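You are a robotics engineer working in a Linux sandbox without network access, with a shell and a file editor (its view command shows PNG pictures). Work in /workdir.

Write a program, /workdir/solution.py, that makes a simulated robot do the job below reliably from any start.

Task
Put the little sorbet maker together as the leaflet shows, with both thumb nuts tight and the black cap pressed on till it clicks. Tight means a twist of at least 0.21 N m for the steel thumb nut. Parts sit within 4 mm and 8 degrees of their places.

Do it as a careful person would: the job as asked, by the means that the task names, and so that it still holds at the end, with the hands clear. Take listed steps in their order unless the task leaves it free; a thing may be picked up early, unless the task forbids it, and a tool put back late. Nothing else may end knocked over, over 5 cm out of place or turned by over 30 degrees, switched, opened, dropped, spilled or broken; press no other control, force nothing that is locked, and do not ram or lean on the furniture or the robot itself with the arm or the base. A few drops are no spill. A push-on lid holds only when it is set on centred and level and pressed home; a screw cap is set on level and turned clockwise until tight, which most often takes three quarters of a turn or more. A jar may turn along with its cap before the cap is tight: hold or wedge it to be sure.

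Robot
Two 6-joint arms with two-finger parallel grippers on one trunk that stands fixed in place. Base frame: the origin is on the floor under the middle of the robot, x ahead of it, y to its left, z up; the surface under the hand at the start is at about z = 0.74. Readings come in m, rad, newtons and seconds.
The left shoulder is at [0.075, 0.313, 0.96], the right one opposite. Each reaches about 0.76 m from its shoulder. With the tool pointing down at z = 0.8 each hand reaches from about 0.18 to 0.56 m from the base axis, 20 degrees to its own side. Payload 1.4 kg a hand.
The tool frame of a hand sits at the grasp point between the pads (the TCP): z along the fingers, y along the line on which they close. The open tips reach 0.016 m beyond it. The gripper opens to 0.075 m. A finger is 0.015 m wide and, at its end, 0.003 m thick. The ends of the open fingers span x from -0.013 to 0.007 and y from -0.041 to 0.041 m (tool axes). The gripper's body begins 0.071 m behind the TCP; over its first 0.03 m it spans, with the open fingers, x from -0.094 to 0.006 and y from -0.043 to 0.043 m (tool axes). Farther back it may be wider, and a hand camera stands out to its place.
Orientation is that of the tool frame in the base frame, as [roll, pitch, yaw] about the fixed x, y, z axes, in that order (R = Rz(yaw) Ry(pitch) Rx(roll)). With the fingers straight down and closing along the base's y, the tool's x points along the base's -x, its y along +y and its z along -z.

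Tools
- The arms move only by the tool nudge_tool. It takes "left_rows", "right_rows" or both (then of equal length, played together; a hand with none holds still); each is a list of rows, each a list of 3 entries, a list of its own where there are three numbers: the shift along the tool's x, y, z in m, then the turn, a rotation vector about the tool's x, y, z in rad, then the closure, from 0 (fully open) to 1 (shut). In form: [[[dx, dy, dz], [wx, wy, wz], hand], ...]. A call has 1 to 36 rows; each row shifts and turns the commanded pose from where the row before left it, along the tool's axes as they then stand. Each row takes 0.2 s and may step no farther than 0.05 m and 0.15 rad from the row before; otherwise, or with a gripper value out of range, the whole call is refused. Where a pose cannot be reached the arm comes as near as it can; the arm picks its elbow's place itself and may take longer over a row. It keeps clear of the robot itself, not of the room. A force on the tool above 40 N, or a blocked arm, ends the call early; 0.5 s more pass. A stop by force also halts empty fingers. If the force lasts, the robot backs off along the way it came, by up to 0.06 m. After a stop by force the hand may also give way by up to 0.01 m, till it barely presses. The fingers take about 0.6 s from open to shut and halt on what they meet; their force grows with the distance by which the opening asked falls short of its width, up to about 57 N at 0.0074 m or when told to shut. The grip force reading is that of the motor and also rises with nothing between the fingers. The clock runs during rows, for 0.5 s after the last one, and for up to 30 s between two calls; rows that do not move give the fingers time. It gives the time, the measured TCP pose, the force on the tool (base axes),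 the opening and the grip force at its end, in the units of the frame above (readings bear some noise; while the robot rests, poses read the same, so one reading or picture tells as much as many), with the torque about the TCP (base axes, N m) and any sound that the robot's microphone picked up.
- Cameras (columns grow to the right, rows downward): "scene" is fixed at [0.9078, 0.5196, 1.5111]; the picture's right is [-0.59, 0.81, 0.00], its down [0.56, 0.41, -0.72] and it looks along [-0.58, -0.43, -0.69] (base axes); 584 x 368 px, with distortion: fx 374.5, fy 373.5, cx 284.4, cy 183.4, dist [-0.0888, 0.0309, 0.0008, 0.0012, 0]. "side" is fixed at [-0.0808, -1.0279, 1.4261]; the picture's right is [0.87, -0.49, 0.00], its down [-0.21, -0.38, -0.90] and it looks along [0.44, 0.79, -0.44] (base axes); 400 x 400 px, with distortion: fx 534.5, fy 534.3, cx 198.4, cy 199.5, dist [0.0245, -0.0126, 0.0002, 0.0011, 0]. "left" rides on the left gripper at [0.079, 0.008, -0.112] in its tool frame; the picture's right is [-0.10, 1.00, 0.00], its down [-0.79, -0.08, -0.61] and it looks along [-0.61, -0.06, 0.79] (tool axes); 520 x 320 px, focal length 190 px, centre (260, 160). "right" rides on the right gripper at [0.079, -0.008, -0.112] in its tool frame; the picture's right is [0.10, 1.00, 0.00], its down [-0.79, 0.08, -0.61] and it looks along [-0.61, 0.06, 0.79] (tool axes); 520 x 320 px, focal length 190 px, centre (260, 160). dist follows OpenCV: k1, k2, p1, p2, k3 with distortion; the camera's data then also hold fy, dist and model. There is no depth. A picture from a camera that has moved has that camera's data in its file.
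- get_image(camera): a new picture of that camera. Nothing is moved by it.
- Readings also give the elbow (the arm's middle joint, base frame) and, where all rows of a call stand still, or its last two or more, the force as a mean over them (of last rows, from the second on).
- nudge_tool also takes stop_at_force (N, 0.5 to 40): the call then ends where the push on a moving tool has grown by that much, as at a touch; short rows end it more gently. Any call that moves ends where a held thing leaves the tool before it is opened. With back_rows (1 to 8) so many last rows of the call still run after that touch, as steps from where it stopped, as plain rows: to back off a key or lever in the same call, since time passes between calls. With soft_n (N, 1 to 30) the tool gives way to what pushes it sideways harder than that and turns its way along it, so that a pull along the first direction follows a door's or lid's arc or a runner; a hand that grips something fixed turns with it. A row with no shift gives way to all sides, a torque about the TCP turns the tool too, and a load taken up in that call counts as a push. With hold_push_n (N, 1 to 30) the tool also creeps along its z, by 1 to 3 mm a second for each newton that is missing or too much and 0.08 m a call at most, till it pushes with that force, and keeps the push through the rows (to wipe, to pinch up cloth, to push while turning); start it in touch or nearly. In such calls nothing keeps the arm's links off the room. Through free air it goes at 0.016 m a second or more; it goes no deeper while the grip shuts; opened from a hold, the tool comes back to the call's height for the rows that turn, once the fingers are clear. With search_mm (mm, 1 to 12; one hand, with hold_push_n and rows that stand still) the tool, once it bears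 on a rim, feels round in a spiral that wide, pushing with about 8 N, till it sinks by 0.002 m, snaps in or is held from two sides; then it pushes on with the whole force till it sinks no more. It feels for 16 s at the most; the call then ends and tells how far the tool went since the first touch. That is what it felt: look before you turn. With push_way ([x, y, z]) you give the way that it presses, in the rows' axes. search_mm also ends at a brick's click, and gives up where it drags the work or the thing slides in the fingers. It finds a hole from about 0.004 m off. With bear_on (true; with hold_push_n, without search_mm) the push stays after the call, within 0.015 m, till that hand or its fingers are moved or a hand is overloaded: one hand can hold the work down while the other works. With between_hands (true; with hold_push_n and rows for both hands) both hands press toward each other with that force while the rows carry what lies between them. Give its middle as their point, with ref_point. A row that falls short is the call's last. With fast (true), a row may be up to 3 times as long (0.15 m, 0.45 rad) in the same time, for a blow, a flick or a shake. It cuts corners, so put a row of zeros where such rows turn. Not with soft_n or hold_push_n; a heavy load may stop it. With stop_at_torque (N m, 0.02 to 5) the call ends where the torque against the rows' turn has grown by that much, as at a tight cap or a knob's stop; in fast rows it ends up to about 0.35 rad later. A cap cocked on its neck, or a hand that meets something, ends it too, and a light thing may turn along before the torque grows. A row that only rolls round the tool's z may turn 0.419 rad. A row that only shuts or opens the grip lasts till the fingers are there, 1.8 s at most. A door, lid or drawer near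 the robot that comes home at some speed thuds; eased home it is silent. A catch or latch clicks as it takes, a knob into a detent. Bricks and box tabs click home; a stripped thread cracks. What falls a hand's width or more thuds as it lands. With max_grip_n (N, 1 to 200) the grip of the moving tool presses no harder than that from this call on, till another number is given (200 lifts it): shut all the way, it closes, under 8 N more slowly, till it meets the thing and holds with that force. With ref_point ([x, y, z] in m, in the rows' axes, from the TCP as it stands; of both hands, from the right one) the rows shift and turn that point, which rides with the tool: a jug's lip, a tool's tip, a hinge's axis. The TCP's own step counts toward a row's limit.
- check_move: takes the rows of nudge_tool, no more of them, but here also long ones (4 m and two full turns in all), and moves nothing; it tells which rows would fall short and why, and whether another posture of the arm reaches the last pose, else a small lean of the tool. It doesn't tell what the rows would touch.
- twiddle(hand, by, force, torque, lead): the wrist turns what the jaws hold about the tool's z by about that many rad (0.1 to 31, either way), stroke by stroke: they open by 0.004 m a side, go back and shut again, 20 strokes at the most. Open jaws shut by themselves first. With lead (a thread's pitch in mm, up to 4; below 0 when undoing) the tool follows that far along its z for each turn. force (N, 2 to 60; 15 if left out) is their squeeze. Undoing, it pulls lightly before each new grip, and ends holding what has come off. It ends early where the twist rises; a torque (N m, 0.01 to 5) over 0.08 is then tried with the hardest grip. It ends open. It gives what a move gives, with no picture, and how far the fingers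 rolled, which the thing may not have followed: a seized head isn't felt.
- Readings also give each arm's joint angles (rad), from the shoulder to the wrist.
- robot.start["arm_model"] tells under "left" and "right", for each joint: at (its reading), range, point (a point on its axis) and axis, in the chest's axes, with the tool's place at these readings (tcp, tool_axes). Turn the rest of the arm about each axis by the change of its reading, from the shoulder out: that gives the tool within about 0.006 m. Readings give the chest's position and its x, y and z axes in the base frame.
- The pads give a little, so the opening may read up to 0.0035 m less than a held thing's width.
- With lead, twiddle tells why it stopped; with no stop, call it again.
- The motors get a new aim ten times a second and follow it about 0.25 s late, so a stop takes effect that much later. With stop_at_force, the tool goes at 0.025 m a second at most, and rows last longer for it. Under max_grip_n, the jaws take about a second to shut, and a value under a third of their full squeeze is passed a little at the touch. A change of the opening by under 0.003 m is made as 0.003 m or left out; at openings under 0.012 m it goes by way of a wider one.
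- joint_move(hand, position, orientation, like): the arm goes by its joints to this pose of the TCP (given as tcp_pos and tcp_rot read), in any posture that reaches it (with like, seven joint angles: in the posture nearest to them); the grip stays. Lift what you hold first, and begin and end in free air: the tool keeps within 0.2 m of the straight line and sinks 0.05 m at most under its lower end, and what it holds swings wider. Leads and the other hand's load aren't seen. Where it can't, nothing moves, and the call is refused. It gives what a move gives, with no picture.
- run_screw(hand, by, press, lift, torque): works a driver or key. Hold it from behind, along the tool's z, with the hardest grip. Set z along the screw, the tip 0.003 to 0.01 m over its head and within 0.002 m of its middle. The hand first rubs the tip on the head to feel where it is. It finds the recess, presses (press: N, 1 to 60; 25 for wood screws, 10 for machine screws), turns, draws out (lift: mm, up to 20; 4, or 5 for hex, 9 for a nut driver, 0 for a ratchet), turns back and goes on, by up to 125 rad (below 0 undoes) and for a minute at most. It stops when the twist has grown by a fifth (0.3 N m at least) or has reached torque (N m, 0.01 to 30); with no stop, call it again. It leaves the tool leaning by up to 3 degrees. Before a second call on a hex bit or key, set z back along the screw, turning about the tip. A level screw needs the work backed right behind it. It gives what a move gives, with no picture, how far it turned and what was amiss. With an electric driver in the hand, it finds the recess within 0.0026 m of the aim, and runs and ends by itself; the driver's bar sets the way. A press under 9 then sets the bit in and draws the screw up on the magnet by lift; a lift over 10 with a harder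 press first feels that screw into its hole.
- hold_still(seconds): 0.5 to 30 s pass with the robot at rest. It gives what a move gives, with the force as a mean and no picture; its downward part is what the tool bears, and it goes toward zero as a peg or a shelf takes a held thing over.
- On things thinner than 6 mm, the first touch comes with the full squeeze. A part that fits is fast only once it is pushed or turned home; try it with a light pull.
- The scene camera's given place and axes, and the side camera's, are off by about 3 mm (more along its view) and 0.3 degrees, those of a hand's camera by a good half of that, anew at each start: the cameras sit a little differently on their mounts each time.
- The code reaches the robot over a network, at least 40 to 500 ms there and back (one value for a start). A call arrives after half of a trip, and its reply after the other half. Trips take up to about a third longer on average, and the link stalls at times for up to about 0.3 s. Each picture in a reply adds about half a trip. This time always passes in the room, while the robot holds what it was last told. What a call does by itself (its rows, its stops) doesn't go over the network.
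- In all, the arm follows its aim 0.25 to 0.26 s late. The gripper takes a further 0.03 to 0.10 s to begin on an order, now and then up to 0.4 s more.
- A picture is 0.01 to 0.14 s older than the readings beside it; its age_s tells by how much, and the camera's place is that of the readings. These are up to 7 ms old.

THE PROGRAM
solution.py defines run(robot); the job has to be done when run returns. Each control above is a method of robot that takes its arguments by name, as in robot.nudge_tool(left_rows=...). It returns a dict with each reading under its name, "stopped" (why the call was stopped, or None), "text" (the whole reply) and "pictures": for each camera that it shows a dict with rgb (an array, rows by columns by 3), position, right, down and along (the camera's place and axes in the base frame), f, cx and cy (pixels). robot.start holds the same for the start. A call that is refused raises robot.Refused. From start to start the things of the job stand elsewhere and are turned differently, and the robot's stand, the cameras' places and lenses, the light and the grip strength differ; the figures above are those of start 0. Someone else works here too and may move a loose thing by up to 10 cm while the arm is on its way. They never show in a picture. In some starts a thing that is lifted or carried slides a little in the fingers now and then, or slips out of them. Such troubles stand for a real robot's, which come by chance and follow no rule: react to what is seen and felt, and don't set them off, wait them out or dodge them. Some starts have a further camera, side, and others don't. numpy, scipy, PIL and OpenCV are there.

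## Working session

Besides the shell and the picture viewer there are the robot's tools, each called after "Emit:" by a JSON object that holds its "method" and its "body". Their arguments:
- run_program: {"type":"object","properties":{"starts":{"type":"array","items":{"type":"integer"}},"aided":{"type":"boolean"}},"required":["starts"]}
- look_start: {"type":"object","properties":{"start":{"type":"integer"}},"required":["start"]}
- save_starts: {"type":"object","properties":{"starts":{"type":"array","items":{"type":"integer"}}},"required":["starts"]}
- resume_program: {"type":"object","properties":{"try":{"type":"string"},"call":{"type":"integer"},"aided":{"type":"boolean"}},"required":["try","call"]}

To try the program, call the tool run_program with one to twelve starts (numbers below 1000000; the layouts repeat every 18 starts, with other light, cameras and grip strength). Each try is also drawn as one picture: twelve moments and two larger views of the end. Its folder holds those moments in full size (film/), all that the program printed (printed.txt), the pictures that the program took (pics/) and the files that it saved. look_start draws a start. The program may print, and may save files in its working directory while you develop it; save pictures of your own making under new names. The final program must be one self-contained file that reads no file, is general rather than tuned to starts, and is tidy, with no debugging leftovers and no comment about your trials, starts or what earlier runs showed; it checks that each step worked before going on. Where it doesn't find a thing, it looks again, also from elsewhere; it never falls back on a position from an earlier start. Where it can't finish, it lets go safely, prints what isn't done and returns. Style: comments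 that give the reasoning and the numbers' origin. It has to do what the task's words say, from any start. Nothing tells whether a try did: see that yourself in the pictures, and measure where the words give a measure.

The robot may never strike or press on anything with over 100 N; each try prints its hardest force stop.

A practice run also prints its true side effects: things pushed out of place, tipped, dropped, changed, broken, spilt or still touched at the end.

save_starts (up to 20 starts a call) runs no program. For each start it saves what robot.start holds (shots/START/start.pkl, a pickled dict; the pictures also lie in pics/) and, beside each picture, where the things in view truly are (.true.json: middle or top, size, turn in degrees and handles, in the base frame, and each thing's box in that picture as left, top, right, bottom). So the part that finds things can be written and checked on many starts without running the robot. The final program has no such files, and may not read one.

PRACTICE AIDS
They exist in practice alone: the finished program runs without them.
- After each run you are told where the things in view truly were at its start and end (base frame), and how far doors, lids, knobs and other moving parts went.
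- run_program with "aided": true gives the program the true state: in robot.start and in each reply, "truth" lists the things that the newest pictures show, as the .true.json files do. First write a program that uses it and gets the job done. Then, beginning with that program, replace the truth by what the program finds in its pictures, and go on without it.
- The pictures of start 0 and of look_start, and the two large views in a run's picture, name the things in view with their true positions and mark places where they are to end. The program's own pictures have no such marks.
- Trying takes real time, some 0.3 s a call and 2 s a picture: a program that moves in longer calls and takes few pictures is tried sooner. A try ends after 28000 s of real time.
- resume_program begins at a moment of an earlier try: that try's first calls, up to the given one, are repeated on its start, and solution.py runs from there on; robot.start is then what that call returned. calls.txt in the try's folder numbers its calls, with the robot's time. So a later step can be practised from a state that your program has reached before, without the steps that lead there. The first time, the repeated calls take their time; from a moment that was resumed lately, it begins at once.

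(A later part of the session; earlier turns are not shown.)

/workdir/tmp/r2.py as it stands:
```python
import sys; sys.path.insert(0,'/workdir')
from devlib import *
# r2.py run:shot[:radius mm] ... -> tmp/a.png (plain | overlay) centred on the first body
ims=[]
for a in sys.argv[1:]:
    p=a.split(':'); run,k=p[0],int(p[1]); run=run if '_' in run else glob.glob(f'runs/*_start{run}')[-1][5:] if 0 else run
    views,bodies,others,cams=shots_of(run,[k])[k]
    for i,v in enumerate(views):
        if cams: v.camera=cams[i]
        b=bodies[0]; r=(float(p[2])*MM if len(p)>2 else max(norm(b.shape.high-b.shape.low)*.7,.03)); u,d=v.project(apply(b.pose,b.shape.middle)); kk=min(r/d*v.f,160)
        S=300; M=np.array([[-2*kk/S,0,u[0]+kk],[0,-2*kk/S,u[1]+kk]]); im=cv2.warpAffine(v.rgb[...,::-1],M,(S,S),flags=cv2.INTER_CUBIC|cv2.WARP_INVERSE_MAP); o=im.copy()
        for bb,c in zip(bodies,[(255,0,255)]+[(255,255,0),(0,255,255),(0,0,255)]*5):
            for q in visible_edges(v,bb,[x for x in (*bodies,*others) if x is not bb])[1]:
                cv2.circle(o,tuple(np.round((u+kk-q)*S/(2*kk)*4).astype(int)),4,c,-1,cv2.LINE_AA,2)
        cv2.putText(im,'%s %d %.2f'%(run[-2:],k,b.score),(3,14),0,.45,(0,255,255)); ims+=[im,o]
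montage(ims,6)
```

```bash
cd /workdir && awk '/checkpoint 4nut/{p=1} p' runs/022_start43/log.txt | sed -e 's/\.0\([],]\)/\1/g' -e 's/, / /g' | grep -e "T [0-9]* nut" -e "Trouble" -e "^nut" -e "set down" -e closed -e "reconsider" -e "measured nut.*\[-[19]" -e observer -e "dip" -e "tug" | cut -c1-150 | sed -n 18,100p; python3 tmp/r2.py 022_start43:66:0.04 022_start43:68:0.04 022_start43:70:0.04
```

```text
  dip pail 197.0 [[0.1 -0.4 -1.6]] [-7.2 10.7 -2.3]
  dip pail 197.0 [[-0.6 -1.4 -1.7]] [-3.5 7 0.5]
  observer options 60 [ 0.1   0.63 -0.78  1.4   0.89 -1.15] [25.3 -247.2 130.5] 1.8
      T 354 nut [0.455 -0.039 0.963] -153.0 1 [0.953 0.972]
[71]  reconsider [0.1 0.1 -0.2 -0.5 0.1 -0.4] 0.68 [0.3 0.2 -4 -0.4 -0.1 0.1] 0.73 38
  measured nut [0.1 0.2 -0.3 -0.1 -0.2 0.8] 0.68 34 [-98.8 1.9 218.7 5.4 -6 -2632.1] 
      T 357 nut [0.459 -0.036 0.946] -152.0 1 [0.937 0.955]
[73]  reconsider [0 -0.1 0.2 0.5 -0.4 -0.3] 0.68 [0.3 0.2 -4.4 11 -20.3 0] 0.67 35
  measured nut [-0.1 -0.2 0.4 0.2 0 -0.1] 0.65 34 [-95.8 -2.2 202.7 4.3 -9.7 -2610.9] 
  measured nut [-1.2 -0.1 0.5 -0.6 -1.4 4.5] 0.62 108 [98.3 0.2 184.1 0 -0.1 -2964.5] 
  dip pail 197.0 [[0.8 0.7 0.5]] [-0.2 -0.4 1]
      T 374 nut [0.466 0.157 0.932] 65.0 0 [0.923 0.941]
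      T 374 nut [0.456 -0.038 0.94] -153.0 0 [0.931 0.949]
[75]  reconsider [-0.1 0 -0.3 0.2 0.2 -2.6] 0.7 [-0.3 -0.1 -3.9 -10.1 20.7 -1.2] 0.79 36
  measured nut [-0 0 -0.5 0 0.2 -0.8] 0.7 35 [-98 0 195.8 8.1 9.6 -2619.1] 
  measured nut [-1.1 -0 0.4 -0.9 -0.8 3.1] 0.65 112 [98.3 0.1 184.1 0 -0 -2965.8] 
  dip pail 197.0 [[-0.6 -0.8 -2.1]] [0.3 -0.5 1.4]
  dip pail 197.0 [[-0.1 -0.3 -2.5]] [-1.6 3.3 1.9]
Trouble: the nut does not go in t 936.2
  set down [356.7 140 740] 165 0
      T 393 nut [0.347 0.138 0.749] 75.0 0 [0.74 0.758]
  closed [-1.6 2.6 0.5 6 -7.3 2.8] 0.0243 54.2
      T 407 nut [0.46 -0.043 0.98] -152.0 20 [0.967 0.993]
[82]  observer options 60 [ 0.03  0.58 -0.42  1.08  0.92 -1.39] [62.4 -282.3 68.4] 1.8
      T 411 nut [0.454 -0.038 0.961] -152.0 1 [0.952 0.971]
[83]  reconsider [-0.3 0.1 -0.1 -0.7 -0.2 -0.2] 0.63 [0.6 0.6 -4.3 20.9 -42.2 -0.1] 0.73 39
  measured nut [-0.3 0.1 -0.3 -0.1 -0 -0.1] 0.63 33 [-97.5 2.2 217.1 -0.4 6.3 -2622.3] 
      T 414 nut [0.456 -0.038 0.947] -152.0 1 [0.937 0.956]
[85]  reconsider [-0.1 0 0.4 -0.4 -0.4 -2.2] 0.65 [-0.9 -0.3 2.8 -21 41.2 -2.1] 0.65 36
  measured nut [-0.1 -0 0.7 -0 -0.2 -0.7] 0.63 32 [-97.6 -0.2 203.1 -1.8 15.9 -2611.8] 
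  dip pail 197.0 [[0.6 -0 4.9]] [-4 5.6 0.4]
      T 426 nut [0.456 -0.038 0.941] -153.0 0 [0.932 0.95]
[87]  reconsider [-0.1 -0.1 0.1 0.2 -0.3 -3.2] 0.72 [0.7 0.4 -4.3 21.3 -41.6 -1.3] 0.76 35
  measured nut [-0 -0.2 -0.2 0.2 -0 -0.3] 0.71 32 [-98.1 0.3 196.6 13.7 4.3 -2621] 
  dip pail 197.0 [[0.3 -2.1 3.8]] [-5.9 9.9 -0.3]
  observer options 60 [ 0.09  0.48 -0.18  0.56  1.   -0.89] [53.7 -227.9 55.7] 1.6
      T 444 nut [0.465 0.157 0.932] 65.0 0 [0.923 0.941]
      T 444 nut [0.456 -0.04 0.964] -154.0 1 [0.955 0.973]
[89]  reconsider [0 -0.1 1 -1.1 0.5 -1.2] 0.73 [-0.7 -0.4 -3.6 -21.9 43.1 -0] 0.74 47
  measured nut [0 -0.1 0.6 -0 0.2 0.5] 0.66 36 [-99.4 -0.7 220.3 -5.5 -3 -2628.3] 
      T 447 nut [0.457 -0.039 0.947] -153.0 1 [0.938 0.956]
[91]  reconsider [-0 -0.1 0.3 0.2 -0.2 -0.8] 0.62 [0.9 0.2 2.1 33.6 -63.5 0.3] 0.65 29
  measured nut [0 -0.1 -1 0.3 0.1 0.1] 0.6 35 [-98.5 -1.5 202.1 -9.5 4.2 -2612.1] 
  dip pail 197.0 [[0.8 -0.1 3.9]] [-3.4 4.1 0.4]
      T 459 nut [0.455 -0.039 0.943] -153.0 0 [0.934 0.952]
[93]  reconsider [-0.1 0.2 0.1 -0.7 -0.3 -2.6] 0.65 [-0.2 0 2.9 -0.6 0.4 -1.7] 0.67 29
  measured nut [-0.1 0.2 0.4 -0.3 -0.3 -0.6] 0.64 34 [-98 0.4 198.4 8.9 2.6 -2619.4] 
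  dip pail 197.0 [[-0.3 -0.4 -0.8]] [0.1 -1.8 2.1]
Trouble: the nut does not go in t 1138.7
  set down [356.7 140 740] 165 0
      T 480 nut [0.465 0.157 0.932] 66.0 0 [0.923 0.941]
      T 480 nut [0.348 0.138 0.749] 75.0 0 [0.74 0.758]
  closed [-0.4 3.5 0.7 -0.3 1.2 -0.3] 0.0245 54.6
      T 493 nut [0.459 -0.043 0.981] -153.0 21 [0.967 0.994]
[100]  observer options 60 [-0.26 -0.05  0.3   1.19  0.98 -1.59] [-128 -362.4 84.4] 1.9
      T 497 nut [0.456 -0.041 0.962] -153.0 1 [0.952 0.971]
[101]  reconsider [0.1 0 -0.2 0.1 0.3 -0.3] 0.68 [0.9 0.6 -3.1 21.2 -42.5 -0.1] 0.71 31
  measured nut [0.1 0 -0.3 0 0.1 -0.1] 0.67 31 [-99.6 -1 217.6 0.6 -1 -2623.6] 
      T 500 nut [0.457 -0.038 0.946] -153.0 1 [0.937 0.955]
[103]  reconsider [-0.1 0.1 0.1 -0.5 0 -1.8] 0.69 [-1.5 -0.6 1 -41.8 81.9 -2.3] 0.74 35
  measured nut [-0.1 0.1 0.4 -0.2 -0 -0.5] 0.69 29 [-97 -1.8 202.2 2.9 -16.9 -2611.5] 
  measured nut [-1 -0 0.3 -0.4 -1.5 1.6] 0.61 82 [98.3 0.1 184.1 0 -0.1 -2965.3] 
  dip pail 197.0 [[0.9 0.7 4]] [-0.4 0.8 2.2]
[105]  reconsider [0.1 -0 -0.1 -0.1 0.4 -2.6] 0.75 [1.9 1 -1.2 55.1 -105.8 -3.5] 0.78 38
  measured nut [0.1 -0 -0.2 0.1 0 -0.2] 0.75 29 [-98.3 0 198.2 7.4 -4.3 -2617.2] 
  dip pail 197.0 [[-1 -1.1 -1.5]] [1.3 -3.1 1.1]
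  dip pail 197.0 [[0.2 -0.8 -2.5]] [-2.9 6 -0.8]
  observer options 60 [-0.16  0.38 -0.04  0.87  0.93 -0.31] [-91 -291.9 68.8] 1.8
      T 527 nut [0.465 0.156 0.932] 66.0 0 [0.923 0.941]
      T 527 nut [0.455 -0.041 0.966] -153.0 0 [0.957 0.975]
[107]  reconsider [0.1 -0 0.4 -0.6 0.7 -0.8] 0.67 [-1.7 -0.9 1.9 -51.9 104.3 -1.9] 0.65 35
  measured nut [0.1 -0.1 0.4 -0.1 0.2 0.6] 0.66 33 [-100.3 -0.2 222.3 -3.8 -12.2 -2626] 
      T 531 nut [0.457 -0.038 0.946] -153.0 0 [0.937 0.955]
[109]  reconsider [-0.2 0.1 0.2 -0.7 -0.3 -1.9] 0.7 [-1.6 -0.6 2.6 -42 82 -1.8] 0.66 35
  measured nut [-0.2 0.1 -0.1 0 -0.3 -0.4] 0.67 31 [-97 -1.8 201.9 -0.5 -8.5 -2611.8] 
  measured nut [-1.2 -0.2 0.5 -0.4 -1.4 4.7] 0.64 83 [98.3 0.1 184.1 0 -0.1 -2964.6] 
  dip pail 197.0 [[0.8 0.3 4.7]] [-1.9 2.2 2.7]
      T 546 nut [0.463 0.156 0.932] 66.0 0 [0.923 0.941]
[111]  reconsider [0 -0.1 0 0.2 0.1 -2.2] 0.73 [-1.7 -1 0.8 -50.8 102.3 -1.8] 0.72 35
  measured nut [0 -0.2 -0.3 0.2 0 -0.1] 0.7 31 [-97.8 -0.2 198.5 2.3 2.1 -2626.6] 
  measured nut [-1.1 -0.1 0.4 -0.5 -1.4 2.7] 0.66 85 [98.3 0.1 184.1 0.1 -0.1 -2965.7] 
  dip pail 197.0 [[0 -1.2 -1.2]] [0.3 -0.3 1.4]
  dip pail 197.0 [[0.2 -1 -3.3]] [-3.8 7.1 -0.7]
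```

View /workdir/tmp/a.png

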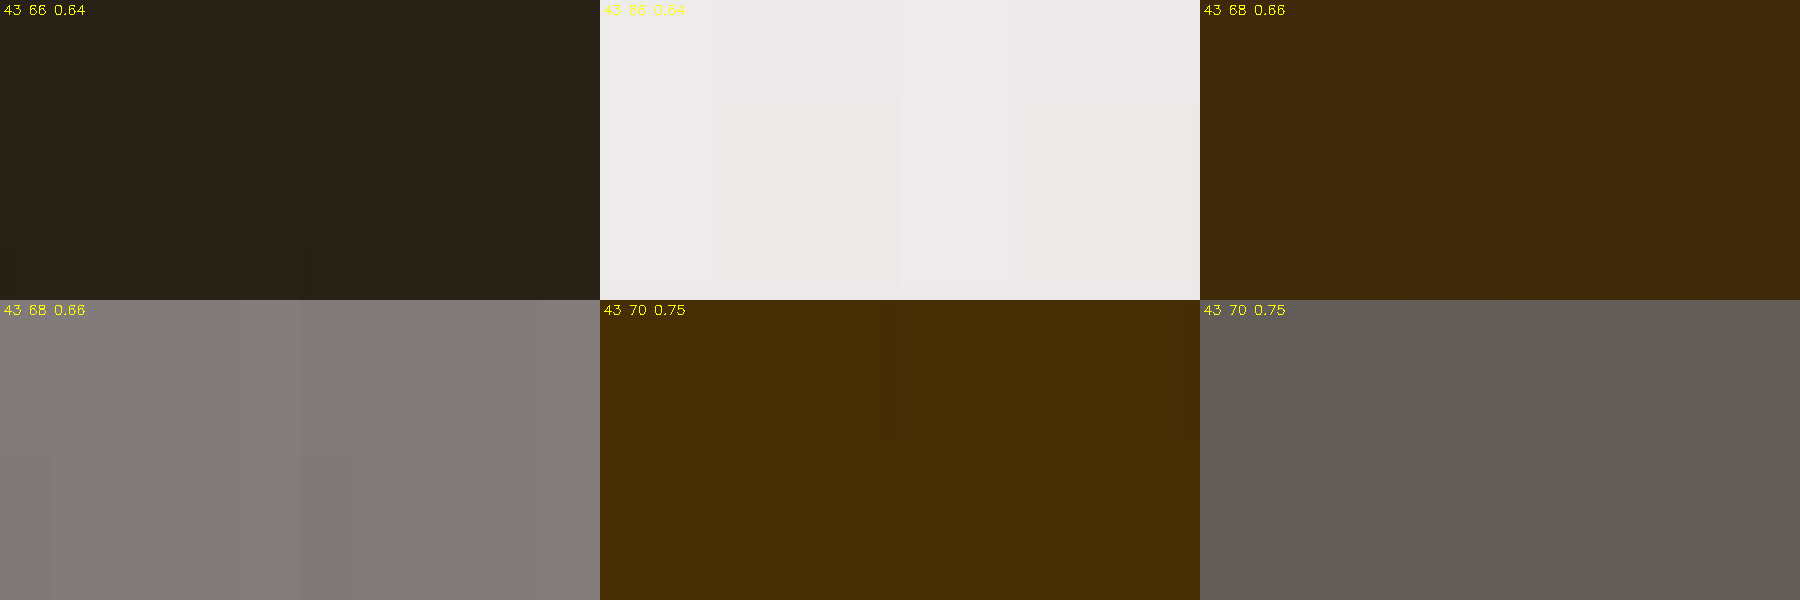

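```bash
cd /workdir; ls; wc -l src/*.py
```

```text
L
__pycache__
ba0.py
base.py
build.sh
dev.py
devlib.py
fit0.py
kin.py
mock.py
mont.py
pics
rec.py
runs
shots
solution.py
src
src_bak1
src_bak2
src_bak3
start0
sub.py
t1.py
t10.py
t2.py
t3.py
t4.py
t5.py
t6.py
t7.py
t8.py
t9.py
tmp
up.py
   116 src/a_math.py
    73 src/b_kin.py
   195 src/c_arm.py
   231 src/d_view.py
   215 src/e_shape.py
    87 src/f_parts.py
   246 src/g_fit.py
    67 src/h_find.py
   119 src/h_plan.py
   200 src/i_grasp.py
   301 src/j_scene.py
   700 src/k_job.py
  2550 total
```

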